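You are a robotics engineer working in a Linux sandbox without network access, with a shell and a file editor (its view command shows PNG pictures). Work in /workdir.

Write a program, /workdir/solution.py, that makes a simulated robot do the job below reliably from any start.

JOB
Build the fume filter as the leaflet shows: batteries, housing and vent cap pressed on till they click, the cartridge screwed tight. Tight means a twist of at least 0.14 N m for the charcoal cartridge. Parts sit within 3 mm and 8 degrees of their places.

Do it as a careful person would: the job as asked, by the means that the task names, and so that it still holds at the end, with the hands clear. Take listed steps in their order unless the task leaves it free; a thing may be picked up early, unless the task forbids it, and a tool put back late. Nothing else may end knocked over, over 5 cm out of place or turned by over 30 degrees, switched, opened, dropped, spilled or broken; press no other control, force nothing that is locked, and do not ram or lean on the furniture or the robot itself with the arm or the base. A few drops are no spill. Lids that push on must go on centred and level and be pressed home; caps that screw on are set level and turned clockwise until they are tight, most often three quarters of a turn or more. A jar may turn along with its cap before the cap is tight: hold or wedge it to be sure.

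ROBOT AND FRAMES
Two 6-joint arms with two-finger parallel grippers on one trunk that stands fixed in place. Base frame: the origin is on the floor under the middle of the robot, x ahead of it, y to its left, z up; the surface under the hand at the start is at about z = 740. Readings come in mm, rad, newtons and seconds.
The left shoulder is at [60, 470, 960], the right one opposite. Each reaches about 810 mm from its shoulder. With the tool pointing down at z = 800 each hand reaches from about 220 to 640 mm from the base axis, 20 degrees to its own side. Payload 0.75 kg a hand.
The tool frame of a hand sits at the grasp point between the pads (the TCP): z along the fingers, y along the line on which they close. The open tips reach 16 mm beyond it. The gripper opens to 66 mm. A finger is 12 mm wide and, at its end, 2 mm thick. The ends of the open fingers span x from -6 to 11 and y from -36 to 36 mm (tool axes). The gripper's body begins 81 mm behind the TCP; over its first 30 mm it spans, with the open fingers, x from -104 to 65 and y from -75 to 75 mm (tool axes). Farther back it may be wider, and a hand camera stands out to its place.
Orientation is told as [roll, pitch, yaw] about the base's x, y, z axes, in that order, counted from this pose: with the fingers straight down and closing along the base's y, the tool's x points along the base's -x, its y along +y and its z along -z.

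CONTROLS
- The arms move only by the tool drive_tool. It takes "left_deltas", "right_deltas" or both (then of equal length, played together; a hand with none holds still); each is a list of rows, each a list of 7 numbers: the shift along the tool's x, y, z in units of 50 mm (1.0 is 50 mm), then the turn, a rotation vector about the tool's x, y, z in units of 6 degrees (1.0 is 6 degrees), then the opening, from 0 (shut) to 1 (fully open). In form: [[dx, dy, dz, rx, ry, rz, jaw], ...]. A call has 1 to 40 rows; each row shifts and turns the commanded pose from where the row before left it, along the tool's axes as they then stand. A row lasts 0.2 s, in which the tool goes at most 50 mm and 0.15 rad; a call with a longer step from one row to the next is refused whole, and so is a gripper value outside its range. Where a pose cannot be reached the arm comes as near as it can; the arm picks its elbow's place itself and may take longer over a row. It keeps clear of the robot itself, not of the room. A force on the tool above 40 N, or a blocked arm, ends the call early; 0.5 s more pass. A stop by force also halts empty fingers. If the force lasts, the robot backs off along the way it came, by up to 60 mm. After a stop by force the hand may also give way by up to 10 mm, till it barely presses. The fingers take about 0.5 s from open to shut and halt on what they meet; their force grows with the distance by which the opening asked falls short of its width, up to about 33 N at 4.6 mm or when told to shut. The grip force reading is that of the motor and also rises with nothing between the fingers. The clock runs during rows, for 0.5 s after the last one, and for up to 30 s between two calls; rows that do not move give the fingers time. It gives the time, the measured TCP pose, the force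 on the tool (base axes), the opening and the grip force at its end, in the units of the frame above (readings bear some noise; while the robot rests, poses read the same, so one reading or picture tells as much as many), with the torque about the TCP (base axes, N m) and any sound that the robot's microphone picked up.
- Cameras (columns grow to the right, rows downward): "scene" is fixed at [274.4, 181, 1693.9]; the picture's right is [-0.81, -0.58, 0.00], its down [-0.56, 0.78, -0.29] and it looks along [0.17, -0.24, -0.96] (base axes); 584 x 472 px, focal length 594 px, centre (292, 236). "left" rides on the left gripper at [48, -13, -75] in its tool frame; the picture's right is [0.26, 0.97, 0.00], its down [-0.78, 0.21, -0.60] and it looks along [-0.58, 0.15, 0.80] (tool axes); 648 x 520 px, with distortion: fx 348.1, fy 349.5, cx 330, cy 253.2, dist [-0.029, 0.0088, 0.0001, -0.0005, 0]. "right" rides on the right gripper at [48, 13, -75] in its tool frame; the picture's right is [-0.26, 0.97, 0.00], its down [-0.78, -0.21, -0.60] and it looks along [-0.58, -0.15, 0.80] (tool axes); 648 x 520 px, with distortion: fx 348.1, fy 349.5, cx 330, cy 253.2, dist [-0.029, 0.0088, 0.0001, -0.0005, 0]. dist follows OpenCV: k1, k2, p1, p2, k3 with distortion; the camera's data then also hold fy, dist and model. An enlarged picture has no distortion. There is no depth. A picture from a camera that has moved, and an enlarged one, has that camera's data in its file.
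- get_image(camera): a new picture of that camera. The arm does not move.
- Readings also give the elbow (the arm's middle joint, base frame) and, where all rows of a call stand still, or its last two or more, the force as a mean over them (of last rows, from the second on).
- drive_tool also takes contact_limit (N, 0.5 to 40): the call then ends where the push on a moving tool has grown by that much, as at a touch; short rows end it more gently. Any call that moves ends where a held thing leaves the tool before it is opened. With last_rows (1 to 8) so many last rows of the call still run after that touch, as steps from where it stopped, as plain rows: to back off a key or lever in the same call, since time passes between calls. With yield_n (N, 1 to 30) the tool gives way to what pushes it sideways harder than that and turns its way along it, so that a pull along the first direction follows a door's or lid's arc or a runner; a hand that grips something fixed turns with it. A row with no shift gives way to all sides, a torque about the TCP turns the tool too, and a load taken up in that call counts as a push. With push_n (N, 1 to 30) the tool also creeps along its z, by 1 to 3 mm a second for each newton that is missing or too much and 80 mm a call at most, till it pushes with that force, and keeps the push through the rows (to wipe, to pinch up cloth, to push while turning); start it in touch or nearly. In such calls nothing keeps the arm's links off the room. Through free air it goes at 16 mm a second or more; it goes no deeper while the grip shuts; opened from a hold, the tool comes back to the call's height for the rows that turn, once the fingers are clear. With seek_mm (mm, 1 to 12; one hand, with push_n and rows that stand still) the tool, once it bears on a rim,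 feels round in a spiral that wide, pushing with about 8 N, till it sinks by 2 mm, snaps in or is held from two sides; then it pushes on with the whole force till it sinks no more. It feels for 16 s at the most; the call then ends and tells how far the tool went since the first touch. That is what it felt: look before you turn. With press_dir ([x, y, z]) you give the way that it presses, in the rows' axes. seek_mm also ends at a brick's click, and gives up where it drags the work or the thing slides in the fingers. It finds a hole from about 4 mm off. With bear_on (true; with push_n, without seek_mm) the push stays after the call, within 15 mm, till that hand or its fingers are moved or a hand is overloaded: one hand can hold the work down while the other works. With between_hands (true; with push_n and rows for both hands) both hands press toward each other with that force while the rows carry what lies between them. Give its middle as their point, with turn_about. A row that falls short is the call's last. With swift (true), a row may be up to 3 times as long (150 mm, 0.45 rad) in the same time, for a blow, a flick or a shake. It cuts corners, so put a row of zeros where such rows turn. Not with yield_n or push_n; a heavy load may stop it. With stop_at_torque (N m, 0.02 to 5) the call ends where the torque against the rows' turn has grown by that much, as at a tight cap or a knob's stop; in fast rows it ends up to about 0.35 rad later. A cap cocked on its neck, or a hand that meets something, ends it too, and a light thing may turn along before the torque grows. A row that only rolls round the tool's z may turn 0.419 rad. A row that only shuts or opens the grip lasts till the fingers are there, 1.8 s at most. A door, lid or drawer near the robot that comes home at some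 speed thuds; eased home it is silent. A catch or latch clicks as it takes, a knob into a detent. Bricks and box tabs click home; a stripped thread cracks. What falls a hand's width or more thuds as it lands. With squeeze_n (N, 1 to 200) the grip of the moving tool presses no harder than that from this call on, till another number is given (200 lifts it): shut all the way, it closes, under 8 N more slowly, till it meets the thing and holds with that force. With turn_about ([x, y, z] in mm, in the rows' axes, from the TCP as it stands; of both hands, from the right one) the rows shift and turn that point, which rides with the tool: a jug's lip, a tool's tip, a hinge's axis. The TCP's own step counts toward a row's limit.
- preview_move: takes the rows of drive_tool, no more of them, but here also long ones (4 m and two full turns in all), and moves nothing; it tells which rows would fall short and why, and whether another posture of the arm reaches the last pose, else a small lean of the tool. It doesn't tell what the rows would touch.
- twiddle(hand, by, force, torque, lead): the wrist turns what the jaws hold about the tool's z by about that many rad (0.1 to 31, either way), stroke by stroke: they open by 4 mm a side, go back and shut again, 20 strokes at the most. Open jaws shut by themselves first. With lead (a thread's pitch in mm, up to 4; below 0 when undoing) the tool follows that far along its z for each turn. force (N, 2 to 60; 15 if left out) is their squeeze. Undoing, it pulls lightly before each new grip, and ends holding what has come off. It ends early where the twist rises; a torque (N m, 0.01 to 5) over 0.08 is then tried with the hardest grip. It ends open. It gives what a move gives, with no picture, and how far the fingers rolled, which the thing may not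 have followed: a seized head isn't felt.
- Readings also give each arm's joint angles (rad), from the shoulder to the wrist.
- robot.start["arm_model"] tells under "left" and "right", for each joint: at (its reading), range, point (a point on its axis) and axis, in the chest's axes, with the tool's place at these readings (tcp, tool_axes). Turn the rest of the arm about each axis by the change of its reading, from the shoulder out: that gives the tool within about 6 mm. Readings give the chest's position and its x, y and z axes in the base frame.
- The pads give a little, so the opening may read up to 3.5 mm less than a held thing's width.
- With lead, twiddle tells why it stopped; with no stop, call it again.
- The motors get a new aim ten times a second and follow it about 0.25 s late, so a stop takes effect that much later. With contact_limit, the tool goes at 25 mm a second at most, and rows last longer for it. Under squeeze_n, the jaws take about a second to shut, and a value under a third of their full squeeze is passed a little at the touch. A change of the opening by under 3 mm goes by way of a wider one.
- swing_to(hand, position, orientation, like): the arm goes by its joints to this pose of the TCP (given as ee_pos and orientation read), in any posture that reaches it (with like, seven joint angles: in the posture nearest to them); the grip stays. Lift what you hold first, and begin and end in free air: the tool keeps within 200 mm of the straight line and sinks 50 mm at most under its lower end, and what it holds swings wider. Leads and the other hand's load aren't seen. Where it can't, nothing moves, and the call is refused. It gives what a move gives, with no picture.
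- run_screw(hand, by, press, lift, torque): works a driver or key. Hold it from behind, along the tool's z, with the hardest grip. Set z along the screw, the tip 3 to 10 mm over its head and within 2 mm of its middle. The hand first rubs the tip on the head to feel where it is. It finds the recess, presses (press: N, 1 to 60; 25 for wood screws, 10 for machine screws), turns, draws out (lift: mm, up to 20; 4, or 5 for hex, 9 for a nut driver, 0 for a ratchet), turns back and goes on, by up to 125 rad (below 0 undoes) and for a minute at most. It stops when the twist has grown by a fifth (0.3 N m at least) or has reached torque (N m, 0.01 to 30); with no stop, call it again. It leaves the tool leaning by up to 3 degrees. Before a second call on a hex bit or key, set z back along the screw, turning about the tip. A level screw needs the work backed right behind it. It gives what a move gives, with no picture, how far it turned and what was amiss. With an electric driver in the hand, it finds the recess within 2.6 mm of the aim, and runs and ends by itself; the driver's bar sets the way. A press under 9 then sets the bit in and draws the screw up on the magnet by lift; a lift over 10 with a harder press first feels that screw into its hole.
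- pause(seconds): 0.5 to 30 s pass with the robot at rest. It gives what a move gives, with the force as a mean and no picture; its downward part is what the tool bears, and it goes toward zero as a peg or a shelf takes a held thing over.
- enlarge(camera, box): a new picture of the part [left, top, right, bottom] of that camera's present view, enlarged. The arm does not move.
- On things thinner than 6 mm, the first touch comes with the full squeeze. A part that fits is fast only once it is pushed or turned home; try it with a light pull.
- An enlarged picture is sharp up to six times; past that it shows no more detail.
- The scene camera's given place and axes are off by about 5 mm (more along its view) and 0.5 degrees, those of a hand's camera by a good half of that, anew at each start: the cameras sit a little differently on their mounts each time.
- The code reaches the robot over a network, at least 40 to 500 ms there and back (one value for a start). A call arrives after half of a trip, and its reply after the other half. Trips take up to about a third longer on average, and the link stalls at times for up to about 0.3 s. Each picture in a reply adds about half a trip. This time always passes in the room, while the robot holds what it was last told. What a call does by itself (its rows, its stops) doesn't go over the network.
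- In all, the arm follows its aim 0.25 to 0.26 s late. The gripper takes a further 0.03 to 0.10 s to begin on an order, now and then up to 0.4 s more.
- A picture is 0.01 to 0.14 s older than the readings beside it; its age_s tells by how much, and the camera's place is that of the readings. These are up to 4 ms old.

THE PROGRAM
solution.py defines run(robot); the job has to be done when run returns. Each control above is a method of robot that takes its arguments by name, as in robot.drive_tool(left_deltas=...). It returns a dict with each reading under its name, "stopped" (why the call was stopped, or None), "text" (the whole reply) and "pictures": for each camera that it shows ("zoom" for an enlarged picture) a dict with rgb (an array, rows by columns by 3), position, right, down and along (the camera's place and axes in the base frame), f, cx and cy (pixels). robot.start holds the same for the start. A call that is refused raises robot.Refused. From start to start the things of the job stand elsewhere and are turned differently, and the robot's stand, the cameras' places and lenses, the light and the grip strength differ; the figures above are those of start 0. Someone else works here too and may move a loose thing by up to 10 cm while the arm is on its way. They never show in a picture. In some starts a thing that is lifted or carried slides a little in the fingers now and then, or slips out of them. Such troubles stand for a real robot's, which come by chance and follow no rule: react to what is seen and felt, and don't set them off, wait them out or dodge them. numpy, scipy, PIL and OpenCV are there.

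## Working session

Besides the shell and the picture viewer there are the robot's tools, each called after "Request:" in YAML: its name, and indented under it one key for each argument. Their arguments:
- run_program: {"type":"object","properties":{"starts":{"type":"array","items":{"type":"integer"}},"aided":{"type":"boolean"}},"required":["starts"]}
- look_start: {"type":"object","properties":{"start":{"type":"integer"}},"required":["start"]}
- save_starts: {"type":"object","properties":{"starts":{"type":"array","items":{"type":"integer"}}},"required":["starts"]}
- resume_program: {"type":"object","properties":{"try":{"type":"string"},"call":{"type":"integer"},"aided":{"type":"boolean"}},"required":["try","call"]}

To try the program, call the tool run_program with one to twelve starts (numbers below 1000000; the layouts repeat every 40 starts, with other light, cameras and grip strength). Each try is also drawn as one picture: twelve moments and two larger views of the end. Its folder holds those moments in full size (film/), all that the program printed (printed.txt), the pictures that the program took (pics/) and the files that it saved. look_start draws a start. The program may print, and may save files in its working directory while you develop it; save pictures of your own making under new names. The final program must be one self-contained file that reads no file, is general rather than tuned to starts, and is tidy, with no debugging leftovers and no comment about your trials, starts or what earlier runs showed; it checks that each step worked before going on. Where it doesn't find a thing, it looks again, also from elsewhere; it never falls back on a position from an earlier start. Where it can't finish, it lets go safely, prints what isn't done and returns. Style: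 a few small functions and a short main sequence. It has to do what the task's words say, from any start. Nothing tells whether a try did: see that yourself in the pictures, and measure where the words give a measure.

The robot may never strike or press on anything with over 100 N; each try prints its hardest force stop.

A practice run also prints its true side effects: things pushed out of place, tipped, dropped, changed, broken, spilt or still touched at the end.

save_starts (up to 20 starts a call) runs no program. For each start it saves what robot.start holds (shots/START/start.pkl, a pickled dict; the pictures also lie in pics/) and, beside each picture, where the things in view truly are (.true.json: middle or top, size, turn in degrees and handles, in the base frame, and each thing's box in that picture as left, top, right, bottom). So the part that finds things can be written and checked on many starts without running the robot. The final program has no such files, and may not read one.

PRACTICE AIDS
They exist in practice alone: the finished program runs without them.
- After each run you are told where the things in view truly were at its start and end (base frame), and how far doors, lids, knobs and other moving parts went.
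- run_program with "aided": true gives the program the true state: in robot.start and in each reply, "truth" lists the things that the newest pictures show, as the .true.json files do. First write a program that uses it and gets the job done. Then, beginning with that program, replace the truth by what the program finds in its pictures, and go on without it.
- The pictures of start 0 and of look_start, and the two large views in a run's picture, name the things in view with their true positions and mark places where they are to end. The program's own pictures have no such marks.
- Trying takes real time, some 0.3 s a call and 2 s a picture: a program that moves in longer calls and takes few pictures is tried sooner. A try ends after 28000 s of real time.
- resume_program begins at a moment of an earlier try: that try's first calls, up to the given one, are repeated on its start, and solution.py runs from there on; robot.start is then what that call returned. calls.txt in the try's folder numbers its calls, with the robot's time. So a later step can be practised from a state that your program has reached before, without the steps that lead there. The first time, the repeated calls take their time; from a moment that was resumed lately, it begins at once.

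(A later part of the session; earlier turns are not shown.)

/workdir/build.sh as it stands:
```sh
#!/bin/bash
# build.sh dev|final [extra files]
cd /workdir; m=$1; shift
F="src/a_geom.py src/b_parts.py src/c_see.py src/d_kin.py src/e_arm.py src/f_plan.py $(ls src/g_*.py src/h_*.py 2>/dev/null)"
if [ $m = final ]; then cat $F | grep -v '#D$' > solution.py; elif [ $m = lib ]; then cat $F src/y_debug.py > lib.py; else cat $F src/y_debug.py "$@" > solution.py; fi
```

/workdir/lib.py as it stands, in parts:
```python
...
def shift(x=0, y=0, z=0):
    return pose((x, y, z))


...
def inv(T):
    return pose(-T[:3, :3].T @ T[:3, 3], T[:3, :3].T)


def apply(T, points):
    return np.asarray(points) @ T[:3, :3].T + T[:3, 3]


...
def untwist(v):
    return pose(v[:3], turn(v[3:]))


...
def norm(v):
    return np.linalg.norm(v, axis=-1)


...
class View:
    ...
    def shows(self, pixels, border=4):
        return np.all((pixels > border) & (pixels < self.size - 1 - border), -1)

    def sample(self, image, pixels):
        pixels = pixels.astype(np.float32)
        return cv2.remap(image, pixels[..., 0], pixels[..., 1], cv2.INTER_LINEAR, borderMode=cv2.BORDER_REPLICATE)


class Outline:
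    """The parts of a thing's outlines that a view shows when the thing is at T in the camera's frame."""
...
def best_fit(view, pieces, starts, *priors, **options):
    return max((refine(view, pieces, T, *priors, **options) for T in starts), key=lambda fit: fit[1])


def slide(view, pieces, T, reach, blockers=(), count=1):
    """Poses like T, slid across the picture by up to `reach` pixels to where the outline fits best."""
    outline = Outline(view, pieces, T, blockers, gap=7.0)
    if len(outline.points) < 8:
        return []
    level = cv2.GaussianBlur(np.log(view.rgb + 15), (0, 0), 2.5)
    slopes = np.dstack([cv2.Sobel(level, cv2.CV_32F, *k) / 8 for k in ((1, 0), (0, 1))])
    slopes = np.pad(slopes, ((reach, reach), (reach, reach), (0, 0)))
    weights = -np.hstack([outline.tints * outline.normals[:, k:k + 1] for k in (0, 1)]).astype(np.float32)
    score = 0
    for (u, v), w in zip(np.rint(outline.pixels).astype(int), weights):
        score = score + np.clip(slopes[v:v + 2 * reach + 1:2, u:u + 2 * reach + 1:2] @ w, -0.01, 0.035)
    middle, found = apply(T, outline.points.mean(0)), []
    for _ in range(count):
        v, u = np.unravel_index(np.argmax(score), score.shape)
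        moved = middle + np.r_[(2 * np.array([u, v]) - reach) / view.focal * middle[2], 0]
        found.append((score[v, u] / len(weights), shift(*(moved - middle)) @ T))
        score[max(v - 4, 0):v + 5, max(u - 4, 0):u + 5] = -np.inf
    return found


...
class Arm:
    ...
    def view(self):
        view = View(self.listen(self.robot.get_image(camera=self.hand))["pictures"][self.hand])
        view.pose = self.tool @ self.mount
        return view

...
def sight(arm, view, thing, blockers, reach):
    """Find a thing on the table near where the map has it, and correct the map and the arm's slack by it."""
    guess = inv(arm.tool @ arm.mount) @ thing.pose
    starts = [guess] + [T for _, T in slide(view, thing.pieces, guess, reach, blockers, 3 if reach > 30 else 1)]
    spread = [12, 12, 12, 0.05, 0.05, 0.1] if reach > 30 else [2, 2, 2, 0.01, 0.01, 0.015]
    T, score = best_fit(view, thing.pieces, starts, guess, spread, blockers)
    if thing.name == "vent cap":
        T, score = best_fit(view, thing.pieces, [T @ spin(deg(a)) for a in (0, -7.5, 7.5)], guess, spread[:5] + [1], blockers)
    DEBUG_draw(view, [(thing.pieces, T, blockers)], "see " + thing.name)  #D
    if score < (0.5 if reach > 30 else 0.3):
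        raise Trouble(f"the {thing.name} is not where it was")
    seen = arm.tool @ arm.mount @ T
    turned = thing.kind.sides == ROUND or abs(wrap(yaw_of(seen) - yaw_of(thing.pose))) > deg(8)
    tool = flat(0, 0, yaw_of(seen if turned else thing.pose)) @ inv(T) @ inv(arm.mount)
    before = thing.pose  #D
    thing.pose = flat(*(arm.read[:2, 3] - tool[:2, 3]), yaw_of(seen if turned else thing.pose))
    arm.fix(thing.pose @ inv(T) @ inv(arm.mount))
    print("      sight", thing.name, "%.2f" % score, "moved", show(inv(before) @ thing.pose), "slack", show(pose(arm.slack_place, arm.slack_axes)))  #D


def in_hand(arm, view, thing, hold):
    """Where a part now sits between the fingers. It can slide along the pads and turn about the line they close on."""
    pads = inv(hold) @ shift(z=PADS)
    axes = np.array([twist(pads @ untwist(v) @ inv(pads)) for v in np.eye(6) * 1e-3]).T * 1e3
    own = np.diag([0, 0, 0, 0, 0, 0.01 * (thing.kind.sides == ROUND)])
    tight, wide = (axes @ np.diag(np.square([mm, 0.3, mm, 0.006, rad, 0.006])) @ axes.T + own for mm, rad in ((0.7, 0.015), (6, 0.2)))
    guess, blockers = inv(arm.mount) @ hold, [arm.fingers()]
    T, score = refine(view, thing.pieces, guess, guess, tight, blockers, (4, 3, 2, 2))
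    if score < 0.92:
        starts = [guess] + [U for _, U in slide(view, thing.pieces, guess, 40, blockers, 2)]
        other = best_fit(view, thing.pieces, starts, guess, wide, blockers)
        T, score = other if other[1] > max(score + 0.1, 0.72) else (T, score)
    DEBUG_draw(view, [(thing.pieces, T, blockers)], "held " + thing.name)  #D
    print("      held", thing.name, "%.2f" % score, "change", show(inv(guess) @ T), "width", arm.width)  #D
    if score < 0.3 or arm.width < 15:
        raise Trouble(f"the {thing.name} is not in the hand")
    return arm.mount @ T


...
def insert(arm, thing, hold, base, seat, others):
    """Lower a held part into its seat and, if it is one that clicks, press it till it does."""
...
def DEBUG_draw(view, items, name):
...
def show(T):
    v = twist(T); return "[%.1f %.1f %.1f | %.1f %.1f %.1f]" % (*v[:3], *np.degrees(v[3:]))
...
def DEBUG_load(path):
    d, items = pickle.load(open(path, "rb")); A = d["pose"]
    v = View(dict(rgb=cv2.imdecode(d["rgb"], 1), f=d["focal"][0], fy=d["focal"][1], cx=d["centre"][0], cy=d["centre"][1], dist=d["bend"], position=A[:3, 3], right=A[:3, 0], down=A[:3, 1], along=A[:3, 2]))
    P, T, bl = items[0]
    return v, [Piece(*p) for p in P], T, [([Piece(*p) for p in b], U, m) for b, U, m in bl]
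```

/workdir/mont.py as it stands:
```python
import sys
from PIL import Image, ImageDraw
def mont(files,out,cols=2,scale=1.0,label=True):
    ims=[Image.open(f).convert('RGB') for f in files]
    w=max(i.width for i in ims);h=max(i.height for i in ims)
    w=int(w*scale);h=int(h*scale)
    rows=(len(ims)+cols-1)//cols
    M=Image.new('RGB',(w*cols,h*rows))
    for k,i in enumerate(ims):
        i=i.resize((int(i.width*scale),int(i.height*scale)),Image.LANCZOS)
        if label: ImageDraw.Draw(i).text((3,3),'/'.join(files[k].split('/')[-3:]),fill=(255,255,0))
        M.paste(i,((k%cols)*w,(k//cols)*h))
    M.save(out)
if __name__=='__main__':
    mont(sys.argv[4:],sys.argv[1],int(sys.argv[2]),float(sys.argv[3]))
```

```bash
cd /workdir; for r in 028_start2 028_start3; do echo == $r; grep -E "PLAN|Trouble|>>|stroke|TIGHTEN|lie|centre|MISSED|DOWN|pressed|dragged|set down|calib" runs/$r/printed.txt | sed 's/^ *//' | cut -c1-170; done; ls runs/028_start3 | grep -v -E "^(d|e)[0-9]" | head -30
```

```text
== 028_start2
calibrated left 0.98 [3.6 0.4 -2.1 | -0.2 -0.0 0.3]
calibrated right 1.00 [-4.0 -0.7 2.9 | -0.1 0.0 0.1]
PLAN fan 4.3L0/40(1.9,1.2)[343,182>290,0] False 3
set down [0.9 1.4 0.2 | 0.2 -0.1 0.2] [-0.9, 1.0, 9.4]
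PLAN fan 1.0R8/40(1.3,1.3) True 23
DOWN fan [0.7 0.0 2.5 | -0.0 -0.1 -0.0] [-1.3, -1.0, 6.2]
MISSED
DOWN fan [1.2 0.4 3.1 | 0.1 -0.2 -0.0] [-2.4, -2.3, 7.9]
MISSED
DOWN fan [0.7 0.1 2.7 | 0.2 -0.1 0.2] [-5.7, -4.0, 7.2]
MISSED
DOWN fan [1.8 -0.7 3.7 | 0.1 -0.5 0.0] [-4.8, -4.2, 7.5]
MISSED
DOWN fan [0.3 0.4 2.2 | 0.1 -0.1 0.3] [-6.9, -5.8, 8.1]
MISSED
Trouble: the fan does not go in
set down [1.1 -1.2 -0.1 | -0.3 -0.3 0.2] [-4.0, -11.3, 7.1]
PLAN fan 1.0R8/40(1.4,1.3) True 103
DOWN fan [-0.5 0.3 0.3 | 0.0 0.2 0.1] [-3.8, -2.9, 5.6]
#73      lie fan 0.69 [0.1 0.3 0.4 | 0.4 -0.5 0.1]
PLAN battery 1.2R8/40(2.1,1.0) True 139
DOWN battery [1.1 -0.0 4.1 | -0.0 -0.2 -0.1] [-10.5, -10.7, 5.1]
>> 286.2 right ['heard: snap']
pressed 12 [-0.7, -0.7, 10.7]
PLAN battery 2.0R16/40(1.0,1.3) True 174
DOWN battery [0.8 -0.0 2.4 | -0.1 -0.2 0.2] [-16.3, -11.7, 9.5]
>> 341.5 right ['heard: snap']
pressed 6 [0.3, -1.1, 13.1]
PLAN housing 7.2L24/32(1.0,1.4)[555,73>415,0] False 202
set down [-0.2 1.6 0.3 | 0.2 0.2 -0.2] [-6.4, 7.8, 4.5]
PLAN housing 2.6R16/56(1.1,1.2) True 228
DOWN housing [0.5 -1.1 8.7 | -0.4 -0.2 0.3] [-9.1, -7.6, 13.3]
MISSED
DOWN housing [0.4 -0.2 1.2 | -0.1 -0.1 0.1] [-4.0, -4.0, 2.3]
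>> 476.5 right ['heard: snap']
pressed 30 [7.4, 5.9, 19.2]
PLAN cartridge 0.6R0/50(1.6,1.1) True 275
DOWN cartridge [0.9 -0.2 4.7 | 0.3 1.9 -0.5] [3.4, 2.5, 10.5]
0.07 0.05 0.07 0.07 0.01 0.09 0.06 0.10  stroke [-3.0, -2.4, -4.9] 48.6
#133      lie cartridge 0.81 [-0.0 0.6 3.9 | -2.0 -0.1 -0.2]
#135      lie cartridge 0.77 [0.1 0.6 4.0 | -1.3 -0.2 -0.0]
centre [0.7 -0.7 -5.9 | 0.4 0.9 -0.0]
0.04 0.05 0.07 0.12 0.08 0.09 0.09 0.03 0.11 0.07 0.08 0.06 0.08 0.06 0.04 0.08 0.01  stroke [-3.4, -3.3, -2.0] 49.5
#137      lie cartridge 0.80 [0.1 0.3 1.4 | -1.1 -0.2 0.0]
#139      lie cartridge 0.72 [0.1 0.4 1.7 | -0.9 -0.2 -0.3]
centre [0.6 -0.3 -3.2 | 0.3 0.8 -0.0]
0.07 0.10 0.07 0.08 0.05 0.12 0.09 0.08 0.09 0.08 0.06 0.05 0.04 0.06 0.01 0.26 0.28 0.28  stroke [-0.4, -0.7, 0.8] 48.8
#141      lie cartridge 0.76 [0.2 -0.0 -1.0 | -0.9 -0.2 0.0]
0.32 0.31 0.27 0.59 0.61  TIGHTEN ['0.59', '0.61'] [3.4, 2.2, 13.0] 49.2
PLAN dust filter 0.9R16/34(1.1,1.4) True 368
DOWN dust filter [0.8 0.1 0.6 | 0.2 -0.3 0.0] [1.9, 2.5, 3.9]
#154      lie dust filter 0.97 [0.1 -0.0 -2.3 | -0.1 0.9 0.0]
PLAN vent cap 0.7R16/50(1.3,1.4) True 395
DOWN vent cap [0.7 0.0 0.2 | 0.0 0.4 -0.0] [0.8, 0.7, 4.7]
>> 760.4 right ['heard: snap']
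pressed 3 [4.1, 3.2, 12.6]
== 028_start3
calibrated left 1.00 [2.0 1.5 -0.5 | -0.1 0.0 0.1]
calibrated right 0.96 [4.0 -0.2 -1.4 | -0.0 -0.0 -0.1]
PLAN chassis 6.2L24/47(1.0,1.2)[493,37>388,-37] False 3
#1Trouble: the chassis is not where it was
PLAN chassis 3.1R16/47(1.1,1.4)[435,-30>375,-45] False 9
dragged [5.4, 3.8, 0.9] 46.3
PLAN fan 1.0R8/40(1.7,1.3) True 26
DOWN fan [0.4 -0.4 0.4 | -0.1 -0.1 -0.1] [-3.7, -4.7, 4.1]
#16      lie fan 0.76 [0.3 -0.3 0.5 | 0.1 -0.2 0.2]
PLAN battery 0.4R8/40(1.7,1.5) True 51
DOWN battery [0.6 -0.3 3.1 | -0.0 -0.2 0.0] [-3.7, -6.6, 7.6]
>> 142.9 right ['heard: snap']
pressed 6 [-0.5, -1.3, 9.0]
PLAN battery 1.1R16/40(1.7,1.2) True 79
DOWN battery [0.6 -0.2 4.2 | 0.0 -0.4 -0.1] [-8.2, -11.4, 6.7]
>> 195.7 right ['heard: snap']
pressed 9 [-2.0, -2.1, 10.7]
PLAN housing 2.2R24/56(1.0,1.5) True 109
DOWN housing [1.2 -0.6 2.0 | -0.2 -0.4 0.7] [-2.0, -5.2, 4.8]
>> 245.1 right ['heard: snap']
pressed 3 [-1.1, -3.7, 7.1]
PLAN cartridge 1.2R0/50(1.0,1.1) True 134
DOWN cartridge [1.0 0.4 3.5 | 0.1 -0.4 -0.1] [-2.3, -2.1, 8.9]
0.04 0.03 0.09 0.05 0.05 0.09 0.07 0.04  stroke [1.3, 2.3, -1.6] 49.1
#72      lie cartridge 0.53 [-0.4 -0.0 0.4 | -0.6 0.5 0.1]
#74      lie cartridge 0.77 [0.7 0.3 4.7 | -1.2 -0.2 -0.3]
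centre [1.9 0.3 -1.5 | 0.8 0.8 0.0]
#76      lie cartridge 0.74 [0.8 0.2 4.6 | -0.7 -0.2 -0.1]
centre [1.7 1.2 -1.4 | 0.5 0.5 -0.0]
#78      lie cartridge 0.75 [0.8 0.1 4.5 | -0.4 -0.1 -0.0]
centre [0.3 1.6 -0.2 | 0.4 0.2 0.0]
0.04 0.09 0.05 0.06 0.09 0.12 0.02 0.04 0.06 0.06 0.07 0.05 0.03 0.04 0.06 0.08 0.03  stroke [-3.8, -6.9, -0.1] 48.6
#80      lie cartridge 0.79 [-0.0 0.1 2.1 | -0.2 -0.2 -0.1]
#82      lie cartridge 0.76 [0.2 0.1 2.4 | 0.3 0.1 -0.2]
centre [-0.0 -0.8 -0.1 | 0.5 0.2 0.0]
0.06 0.05 0.05 0.08 0.08 0.05 0.00 0.07 0.08 0.10 0.08 0.08 0.09 0.06 0.03 0.11 0.18  stroke [-1.7, -1.7, 0.2] 49.5
#84      lie cartridge 0.77 [-0.1 -0.1 -0.5 | 0.3 -0.0 0.1]
#86      lie cartridge 0.74 [0.6 -0.1 -0.3 | 0.2 0.2 -0.1]
centre [-0.2 -1.0 -1.5 | -0.1 -0.1 0.0]
0.31 0.25 0.22  stroke [-3.6, -5.1, 0.3] 49.0
#88      lie cartridge 0.62 [0.2 0.1 -0.5 | 0.5 0.2 0.0]
0.44 0.50  TIGHTEN ['0.44', '0.50'] [-0.9, -3.0, 11.6] 48.6
PLAN dust filter 1.3L24/34(1.5,1.2) True 249
#96Trouble: the chassis is not where it was
set down [2.6 1.2 1.4 | -0.0 -0.5 0.1] [-2.1, 3.7, 10.7]
PLAN dust filter 0.8R8/34(1.1,1.3) True 278
DOWN dust filter [0.2 -0.4 -0.6 | -0.0 0.1 -0.1] [1.3, 1.5, 3.0]
#109      lie dust filter 1.00 [-0.1 -0.2 -1.8 | 0.2 0.5 -0.0]
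PLAN vent cap 1.3R16/50(1.0,1.5) True 302
DOWN vent cap [0.5 -0.5 0.2 | -0.0 0.1 -0.1] [1.4, 1.8, 6.2]
>> 607.9 right ['heard: snap']
pressed 3 [1.9, 4.8, 7.4]
calls.txt
film
film.png
pics
printed.txt
solution.py
z003.jpg
z009.jpg
z026.jpg
z051.jpg
z079.jpg
z109.jpg
z134.jpg
z249.jpg
z267.jpg
z278.jpg
z302.jpg
z339.jpg
```

View /workdir/runs/028_start3/film.png

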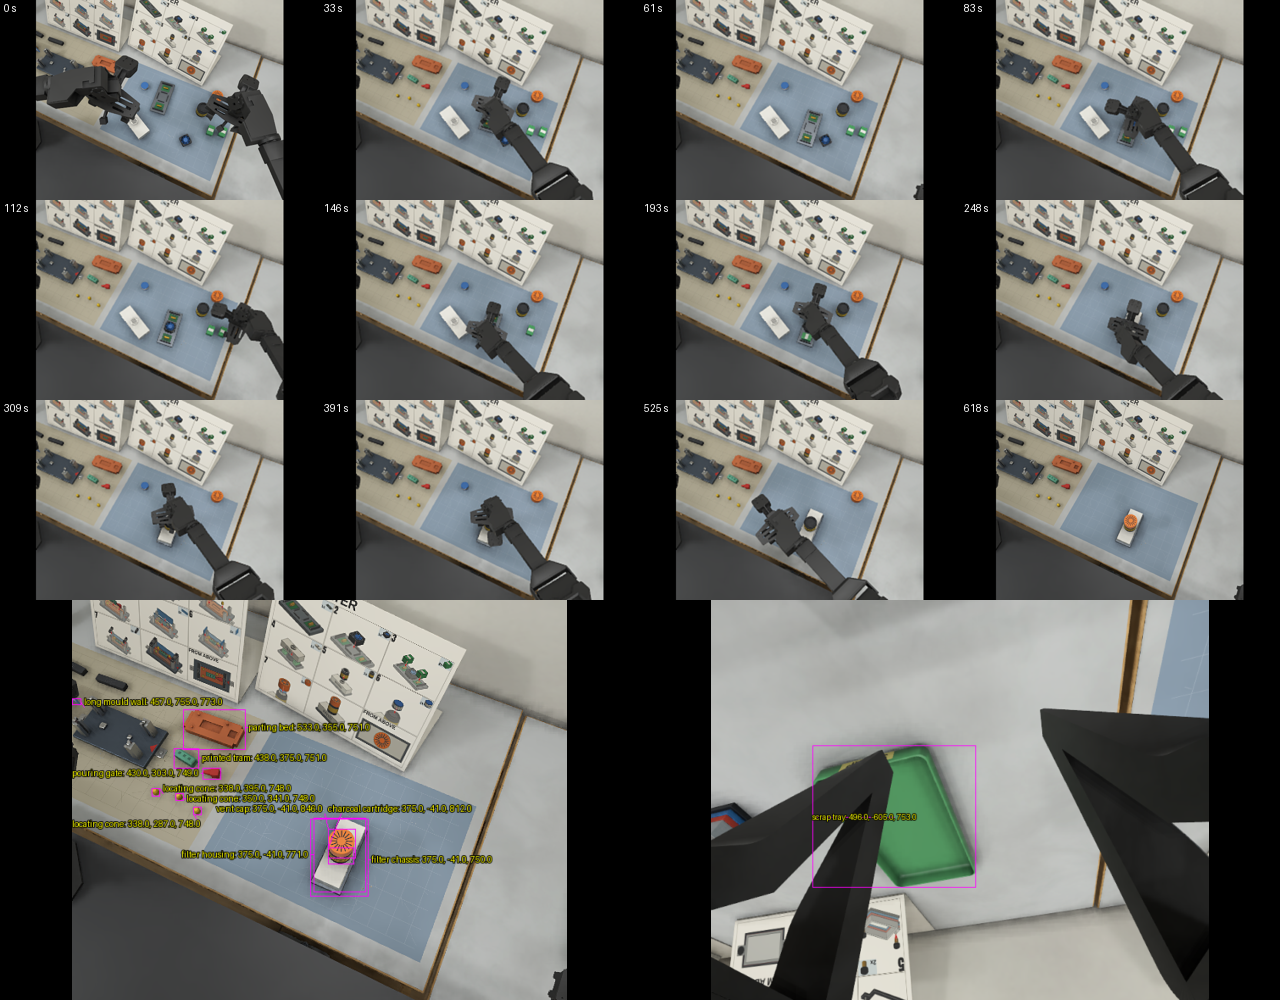

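```bash
cd /workdir && stat -c '%y %n' runs/028_start2/z003.jpg runs/028_start2/z426.jpg runs/028_start3/z003.jpg runs/028_start3/z339.jpg runs/028_start2/film.png runs/028_start3/film.png; grep -n -A32 "PLAN fan 1.0R8/40(1.3" runs/028_start2/printed.txt | sed 's/  */ /g' | cut -c1-130; grep -B8 -A6 "#96" runs/028_start3/printed.txt | sed 's/  */ /g' | cut -c1-200; python3 mont.py tmp/a.png 3 0.8 runs/028_start2/d01[3489]* runs/028_start3/d096* runs/028_start3/d121*
```

```text
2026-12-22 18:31:23.997751321 +0000 runs/028_start2/z003.jpg
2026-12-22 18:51:47.197090251 +0000 runs/028_start2/z426.jpg
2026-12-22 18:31:20.332813000 +0000 runs/028_start3/z003.jpg
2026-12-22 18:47:47.870277261 +0000 runs/028_start3/z339.jpg
1970-01-01 00:00:00.000000000 +0000 runs/028_start2/film.png
1970-01-01 00:00:00.000000000 +0000 runs/028_start3/film.png
31:PLAN fan 1.0R8/40(1.3,1.3) True 23
32- #6 sight fan 0.94 moved [-1.6 3.4 0.0 | 0.0 0.0 0.0] slack [0.0 0.0 -0.6 | 1.9 -0.6 1.6]
33- #7 sight fan 0.84 moved [-0.3 0.9 0.0 | 0.0 0.0 0.0] slack [0.0 -0.0 -0.6 | 2.2 -0.5 1.5]
34- reach fan 18 [-2.0 0.4 1.3 | -0.4 -0.0 0.1]
35- #8 sight fan 0.82 moved [0.1 -0.2 0.0 | 0.0 0.0 0.0] slack [0.0 0.0 -0.6 | 2.4 -0.4 1.6]
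36- reach fan 18 [-0.6 -0.9 0.8 | -0.0 0.2 0.1]
37- #9 sight fan 0.80 moved [-0.2 0.2 0.0 | 0.0 0.0 0.0] slack [0.0 0.0 -1.1 | 2.5 -0.3 1.5]
38- reach fan 0 [-0.3 0.4 -0.0 | 0.0 -0.1 -0.3]
39- gripped 39.0 33.2
40- #10 held fan 0.73 change [0.2 -0.0 -0.1 | -0.0 -0.1 0.1] width 39.0
41- #11 held fan 0.70 change [-0.2 0.0 0.1 | 0.0 0.2 0.0] width 39.0
42- #12 sight chassis 0.69 moved [-3.6 2.5 0.0 | 0.0 0.0 0.0] slack [0.0 0.0 -0.0 | 2.2 -1.0 1.1]
43- #13 held fan 0.57 change [-0.1 0.1 0.1 | 0.0 0.2 0.0] width 39.0
44- #14 sight chassis 0.69 moved [-0.4 -0.3 0.0 | 0.0 0.0 0.0] slack [0.0 0.0 -0.2 | 2.3 -1.0 1.1]
45- line_up [0.9 1.5 11.1 | 0.5 0.0 0.2]
46- #15 held fan 0.55 change [0.0 -0.0 -0.0 | 0.0 0.1 0.0] width 39.0
47- #16 sight chassis 0.69 moved [-0.2 -0.2 0.0 | 0.0 0.0 0.0] slack [-0.0 0.0 -0.2 | 2.3 -0.9 1.1]
48- line_up [1.1 -0.8 10.8 | 0.0 -0.0 -0.1]
49- #17 held fan 0.54 change [-0.0 0.0 0.0 | 0.0 0.0 0.0] width 38.8
50- #18 sight chassis 0.70 moved [0.1 0.1 0.0 | 0.0 0.0 0.0] slack [0.0 0.0 -0.3 | 2.4 -0.9 1.1]
51- line_up [0.3 -0.8 9.3 | 0.1 -0.0 -0.1]
52- #19 held fan 0.54 change [-0.0 0.0 0.0 | 0.0 -0.0 0.0] width 38.8
53- #20 sight chassis 0.70 moved [0.0 0.3 0.0 | 0.0 0.0 0.0] slack [0.0 -0.0 -0.2 | 2.3 -0.9 1.1]
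54- line_up [0.4 0.0 10.3 | 0.1 -0.1 -0.0]
55- #21 held fan 0.61 change [-0.2 0.0 0.1 | 0.0 0.1 0.1] width 38.8
56- #22 sight chassis 0.71 moved [0.1 0.0 0.0 | 0.0 0.0 0.0] slack [0.0 0.0 -0.2 | 2.3 -0.8 1.1]
57- DOWN fan [0.7 0.0 2.5 | -0.0 -0.1 -0.0] [-1.3, -1.0, 6.2]
58- MISSED
59- #23 held fan 0.71 change [0.2 -0.0 -0.2 | 0.0 -0.1 0.0] width 38.8
60- #24 sight chassis 0.73 moved [0.3 0.2 0.0 | 0.0 0.0 0.0] slack [-0.0 0.0 -0.9 | 2.3 -1.0 1.2]
61- #25 held fan 0.54 change [0.0 0.0 -0.0 | -0.0 -0.0 0.0] width 38.8
62- #26 sight chassis 0.69 moved [-0.5 -0.4 0.0 | 0.0 0.0 0.0] slack [0.0 0.0 -0.3 | 2.4 -0.9 1.1]
63- line_up [1.5 -0.6 11.9 | 0.1 -0.1 0.2]
 reach dust filter 16 [-0.1 -1.4 -0.0 | -0.1 0.1 -0.0]
 #92 sight dust filter 0.91 moved [-0.1 0.1 0.0 | 0.0 0.0 0.0] slack [-0.0 0.0 0.7 | 1.2 -1.7 -0.0]
 reach dust filter 0 [-1.2 -2.0 -2.2 | -0.2 0.5 -0.3]
 #93 sight dust filter 0.90 moved [0.0 0.0 0.0 | 0.0 0.0 0.0] slack [0.0 0.0 0.7 | 1.4 -1.7 -0.0]
 reach dust filter 0 [-0.1 -0.8 -1.1 | 0.2 0.2 -0.3]
 gripped 32.1 32.8
 #94 held dust filter 0.90 change [0.2 0.1 0.1 | -0.0 -0.1 -0.1] width 32.1
 #95 held dust filter 0.89 change [0.1 -0.0 -0.1 | -0.0 -0.0 -0.3] width 32.1
 #96Trouble: the chassis is not where it was
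TRUTH 267 chas 375,-41,0 y-179; fan 376,-41,11 y-179; dust 378,-40,144 y-19 TILT1; batt 330,-42,11 y1 TILT1; batt 421,-40,11 y1 TILT1; hous 375,-41,11 y-179; cart 375,-41,43 y-165; vent 592,-173,0 y-6
 #97 held dust filter 0.87 change [0.2 0.1 0.0 | -0.0 -0.1 -0.4] width 32.1
 set down [2.6 1.2 1.4 | -0.0 -0.5 0.1] [-2.1, 3.7, 10.7]
TRUTH 278 chas 375,-41,0 y-179; fan 376,-41,11 y-179; dust 290,48,0 y-42; batt 330,-42,11 y1 TILT1; batt 421,-40,11 y1 TILT1; hous 375,-41,11 y-179; cart 375,-41,43 y-165; vent 592,-173,0 y-68;
 found chassis 1.21 [378.4 -48.8 740.0 | 0.0 0.0 0.5] 0
 found dust filter 1.67 [292.3 40.6 740.0 | 0.0 0.0 1.0] 7
```

View /workdir/tmp/a.png

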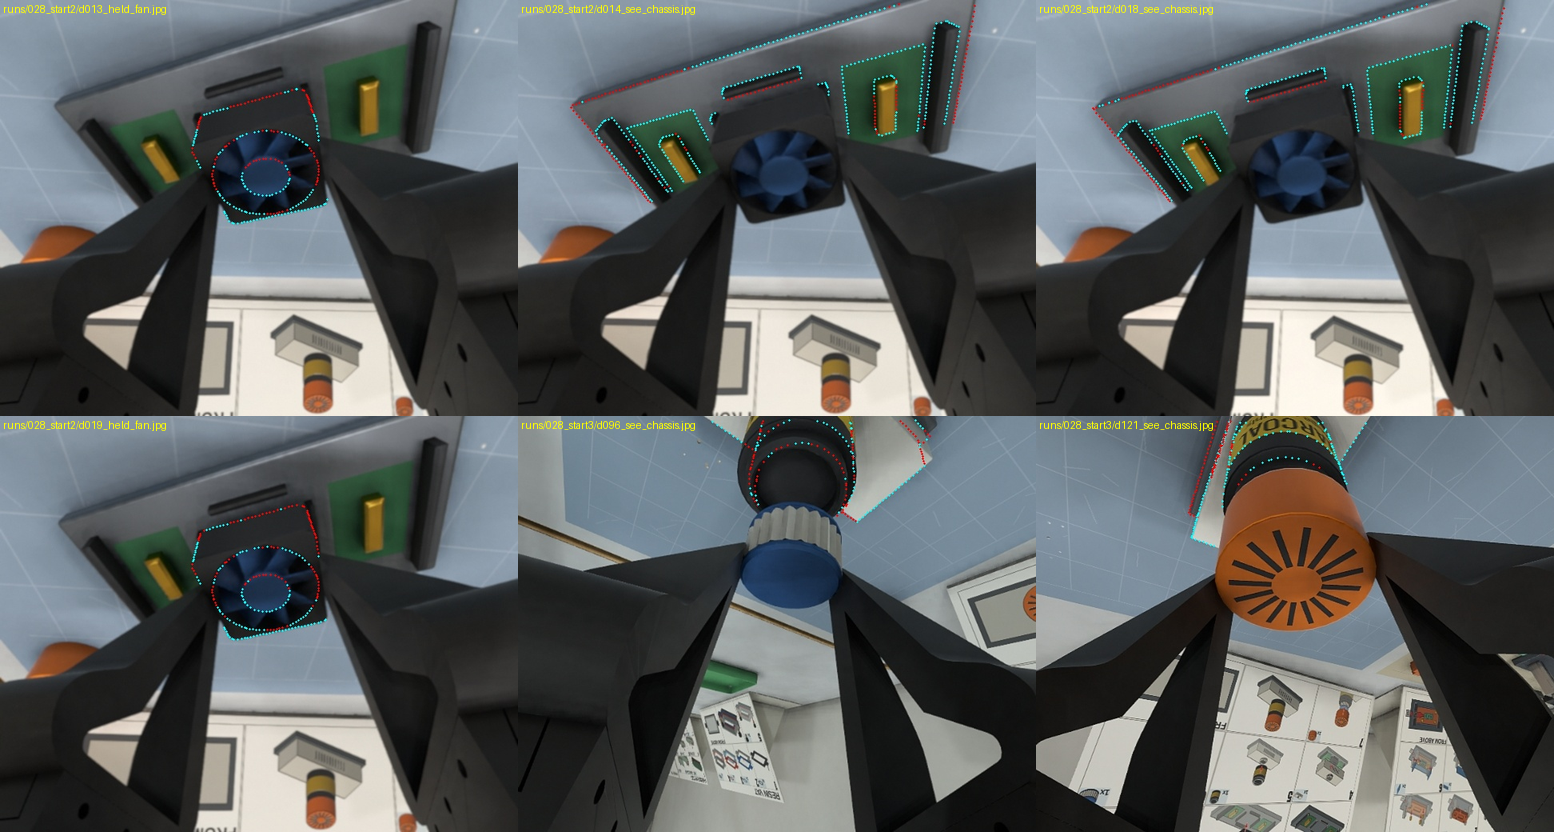

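```bash
cd /workdir && cp lib.py tmp/lib_old.py && python3 - <<'E'
p='src/c_see.py';s=open(p).read()
s=s[:s.index("def slide(view")]+'''def slide(view, pieces, T, reach, blockers=(), count=1):
    """Poses like T, slid across the line of sight by up to `reach` pixels to where the outline fits best."""
    outline = Outline(view, pieces, T, blockers, gap=7.0)
    if len(outline.points) < 8:
        return []
    depths, level = apply(T, outline.points)[:, 2:], cv2.GaussianBlur(np.log(view.rgb + 15), (0, 0), 2.5)
    steps = np.array(list(itertools.product(range(-reach, reach + 1, 2), repeat=2))) * np.median(depths) / view.focal
    pixels = outline.pixels + steps[:, None] * view.focal / depths
    slope = sum(np.einsum("snc,nc->sn", view.sample(cv2.Sobel(level, cv2.CV_32F, 1 - k, k) / 8, pixels),
                          outline.tints * outline.normals[:, k:k + 1]) for k in (0, 1))
    score, found = np.sum(np.clip(-slope, -0.01, 0.035) * view.shows(pixels, 0), 1), []
    for _ in range(count):
        best = steps[score.argmax()]
        found.append(shift(*best) @ T)
        score[norm(steps - best) < 9 * np.median(depths) / view.focal[0]] = -np.inf
    return found
'''
open(p,'w').write(s)
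p='src/h_job.py';s=open(p).read()
s=s.replace("[T for _, T in slide(view, thing.pieces, guess, reach, blockers, 3 if reach > 30 else 1)]","slide(view, thing.pieces, guess, reach, blockers, 3 if reach > 30 else 1)")
s=s.replace("[U for _, U in slide(view, thing.pieces, guess, 40, blockers, 2)]","slide(view, thing.pieces, guess, 40, blockers, 2)")
open(p,'w').write(s)
E
./build.sh lib; cat > st1.py <<'E'
import sys,re,glob;sys.path.insert(0,'tmp')
from lib import *
import lib_old as old
def firsts(run):
    L=open(f'runs/{run}/printed.txt').read().splitlines();out=[];want=False
    for l in L:
        if 'PLAN' in l or 'gripped' in l: want=True
        m=re.search(r'#(\d+) +sight (.*?) (\d\.\d\d) ',l)
        if m and want: out.append((int(m[1]),m[2],float(m[3])));want=False
    return out
SP=[12,12,12,.05,.05,.1]
def A(v,P,g,bl): return best_fit(v,P,[g]+[T for _,T in old.slide(v,P,g,70,bl,3)],g,SP,bl)
def B(v,P,g,bl): return best_fit(v,P,[g]+slide(v,P,g,70,bl,3),g,SP,bl)
def C(v,P,g,bl): return best_fit(v,P,[g]+slide(v,P,g,70,bl,3),g,SP,bl,reaches=(16,12,10,7,5,3,2,2))
def D(v,P,g,bl): return best_fit(v,P,[g]+slide(v,P,g,70,bl,7),g,SP,bl,reaches=(14,10,7,5,3,2,2))
def job(a):
    run,n,name,sc=a;v,P,T,bl=DEBUG_load(f'runs/{run}/e{n:03d}.pkl');rng=np.random.default_rng(n);res=np.zeros((4,3),int);t=np.zeros(4)
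    if sc==0:
        T,sc=best_fit(v,P,[T@shift(x,y) for x in(-8,-4,0,4,8) for y in(-8,-4,0,4,8)],T,SP,bl)
    for k in range(8):
        g=untwist(np.r_[0,0,0,rng.normal(0,.015,3)])@T@untwist(rng.normal(0,[6,6,3,0,0,.02]))
        for j,f in enumerate((A,B,C,D)):
            t0=time.time();U,s=f(v,P,g,bl);t[j]+=time.time()-t0;c=np.array([[0,0,max(p.points[:,2].max() for p in P)]])
            res[j,0 if norm(apply(U,c)-apply(T,c))[0]<2.5 and s>=.5 else 1 if s<.5 else 2]+=1
    return '%s %d %s n%d %.2f '%(run[4:],n,name,len(P),sc)+' '.join('%d/%d/%d'%tuple(r) for r in res)+' t '+str(t/8)
if __name__=='__main__':
    from multiprocessing import Pool
    J=[(r,*f) for r in sys.argv[1:] for f in firsts(r) if f[1]=='chassis']+[('028_start3',96,'chassis',0)]
    for l in Pool(2).imap(job,J): print(l,flush=True)
E
OMP_NUM_THREADS=1 python3 st1.py 028_start2 028_start3
```

```text
start2 12 chassis n12 0.69 8/0/0 8/0/0 8/0/0 8/0/0 t [0.3 0.5 0.5 0.9]
start2 57 chassis n12 0.73 8/0/0 8/0/0 8/0/0 8/0/0 t [0.3 0.4 0.6 0.7]
start2 79 chassis n15 0.66 8/0/0 8/0/0 8/0/0 8/0/0 t [0.2 0.3 0.4 0.5]
start2 95 chassis n17 0.63 6/2/0 7/1/0 8/0/0 7/1/0 t [0.2 0.3 0.4 0.7]
start2 111 chassis n19 0.75 8/0/0 8/0/0 8/0/0 8/0/0 t [0.3 0.3 0.4 0.5]
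start2 123 chassis n48 0.82 8/0/0 8/0/0 8/0/0 8/0/0 t [0.4 0.7 0.6 1.1]
start2 148 chassis n52 0.88 8/0/0 8/0/0 8/0/0 8/0/0 t [0.4 0.6 0.7 1. ]
start2 163 chassis n55 0.85 8/0/0 8/0/0 8/0/0 8/0/0 t [0.4 0.5 0.6 1. ]
start3 2 chassis n12 0.85 8/0/0 8/0/0 8/0/0 8/0/0 t [0.2 0.4 0.5 0.6]
start3 10 chassis n12 0.80 7/1/0 7/1/0 8/0/0 8/0/0 t [0.3 0.3 0.4 0.6]
start3 22 chassis n15 0.80 5/3/0 5/2/1 7/0/1 7/0/1 t [0.3 0.4 0.4 0.6]
start3 34 chassis n17 0.84 8/0/0 8/0/0 8/0/0 8/0/0 t [0.2 0.2 0.3 0.6]
start3 46 chassis n19 0.51 7/1/0 6/1/1 7/0/1 6/1/1 t [0.2 0.3 0.3 0.5]
start3 56 chassis n48 0.93 7/0/1 7/0/1 6/0/2 8/0/0 t [0.4 0.4 0.5 0.9]
start3 103 chassis n52 0.67 8/0/0 8/0/0 8/0/0 8/0/0 t [0.4 0.5 0.7 1. ]
start3 119 chassis n55 0.69 8/0/0 8/0/0 8/0/0 8/0/0 t [0.4 0.5 0.7 1.1]
start3 96 chassis n52 0.56 0/1/7 0/0/8 0/0/8 0/0/8 t [0.4 0.4 0.6 0.9]
```

```bash
cd /workdir && cat > st2.py <<'E'
from st1 import *
import os
os.chdir('tmp')
for run,n in(('028_start3',96),('028_start3',46),('028_start3',56)):
    v,P,T,bl=DEBUG_load(f'../runs/{run}/e{n:03d}.pkl');rng=np.random.default_rng(0);R=[]
    for k in range(6):
        g=untwist(np.r_[0,0,0,rng.normal(0,.015,3)])@T@untwist(rng.normal(0,[6,6,3,0,0,.02]));U,s=C(v,P,g,bl);R.append((s,k,U));print('%.2f'%s,show(inv(T)@U))
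    DEBUG_draw(v,[(P,max(R)[2],bl)],'x');print()
E
rm -f tmp/d0*; python3 st2.py; python3 mont.py tmp/a.png 3 0.85 tmp/d00*_x.jpg
```

```text
0.45 [1.8 -1.2 -2.6 | -0.1 -0.3 0.6]
0.45 [1.8 -1.2 -2.7 | -0.2 -0.3 0.7]
0.48 [1.9 -1.3 -2.9 | -0.2 -0.3 0.7]
0.48 [1.3 -0.7 -2.0 | -0.0 -0.4 0.8]
0.48 [2.0 -1.3 -2.9 | -0.2 -0.4 0.7]
0.47 [-0.5 3.0 0.8 | 1.8 -0.1 2.4]
  #1
0.53 [-1.0 0.0 0.8 | 0.7 0.8 0.0]
0.53 [-1.4 -0.3 1.3 | 0.4 1.1 0.7]
0.56 [-0.9 0.2 0.7 | 0.8 0.8 0.8]
0.50 [0.0 -0.3 0.1 | -0.5 -0.1 0.1]
0.50 [0.5 -0.1 -0.3 | -0.4 -0.6 0.1]
0.55 [1.6 2.7 -2.2 | 2.7 -0.3 -0.1]
  #2
0.94 [2.0 1.1 8.3 | 6.3 -0.2 0.1]
0.93 [0.3 0.0 0.4 | 0.1 -0.6 -0.1]
0.94 [2.0 1.1 8.3 | 6.3 -0.2 0.1]
0.93 [0.3 0.0 0.4 | 0.1 -0.5 -0.0]
0.94 [0.1 0.1 0.3 | 0.1 -0.2 0.0]
0.81 [8.7 5.0 -1.0 | 7.7 -0.1 0.0]
  #3
```

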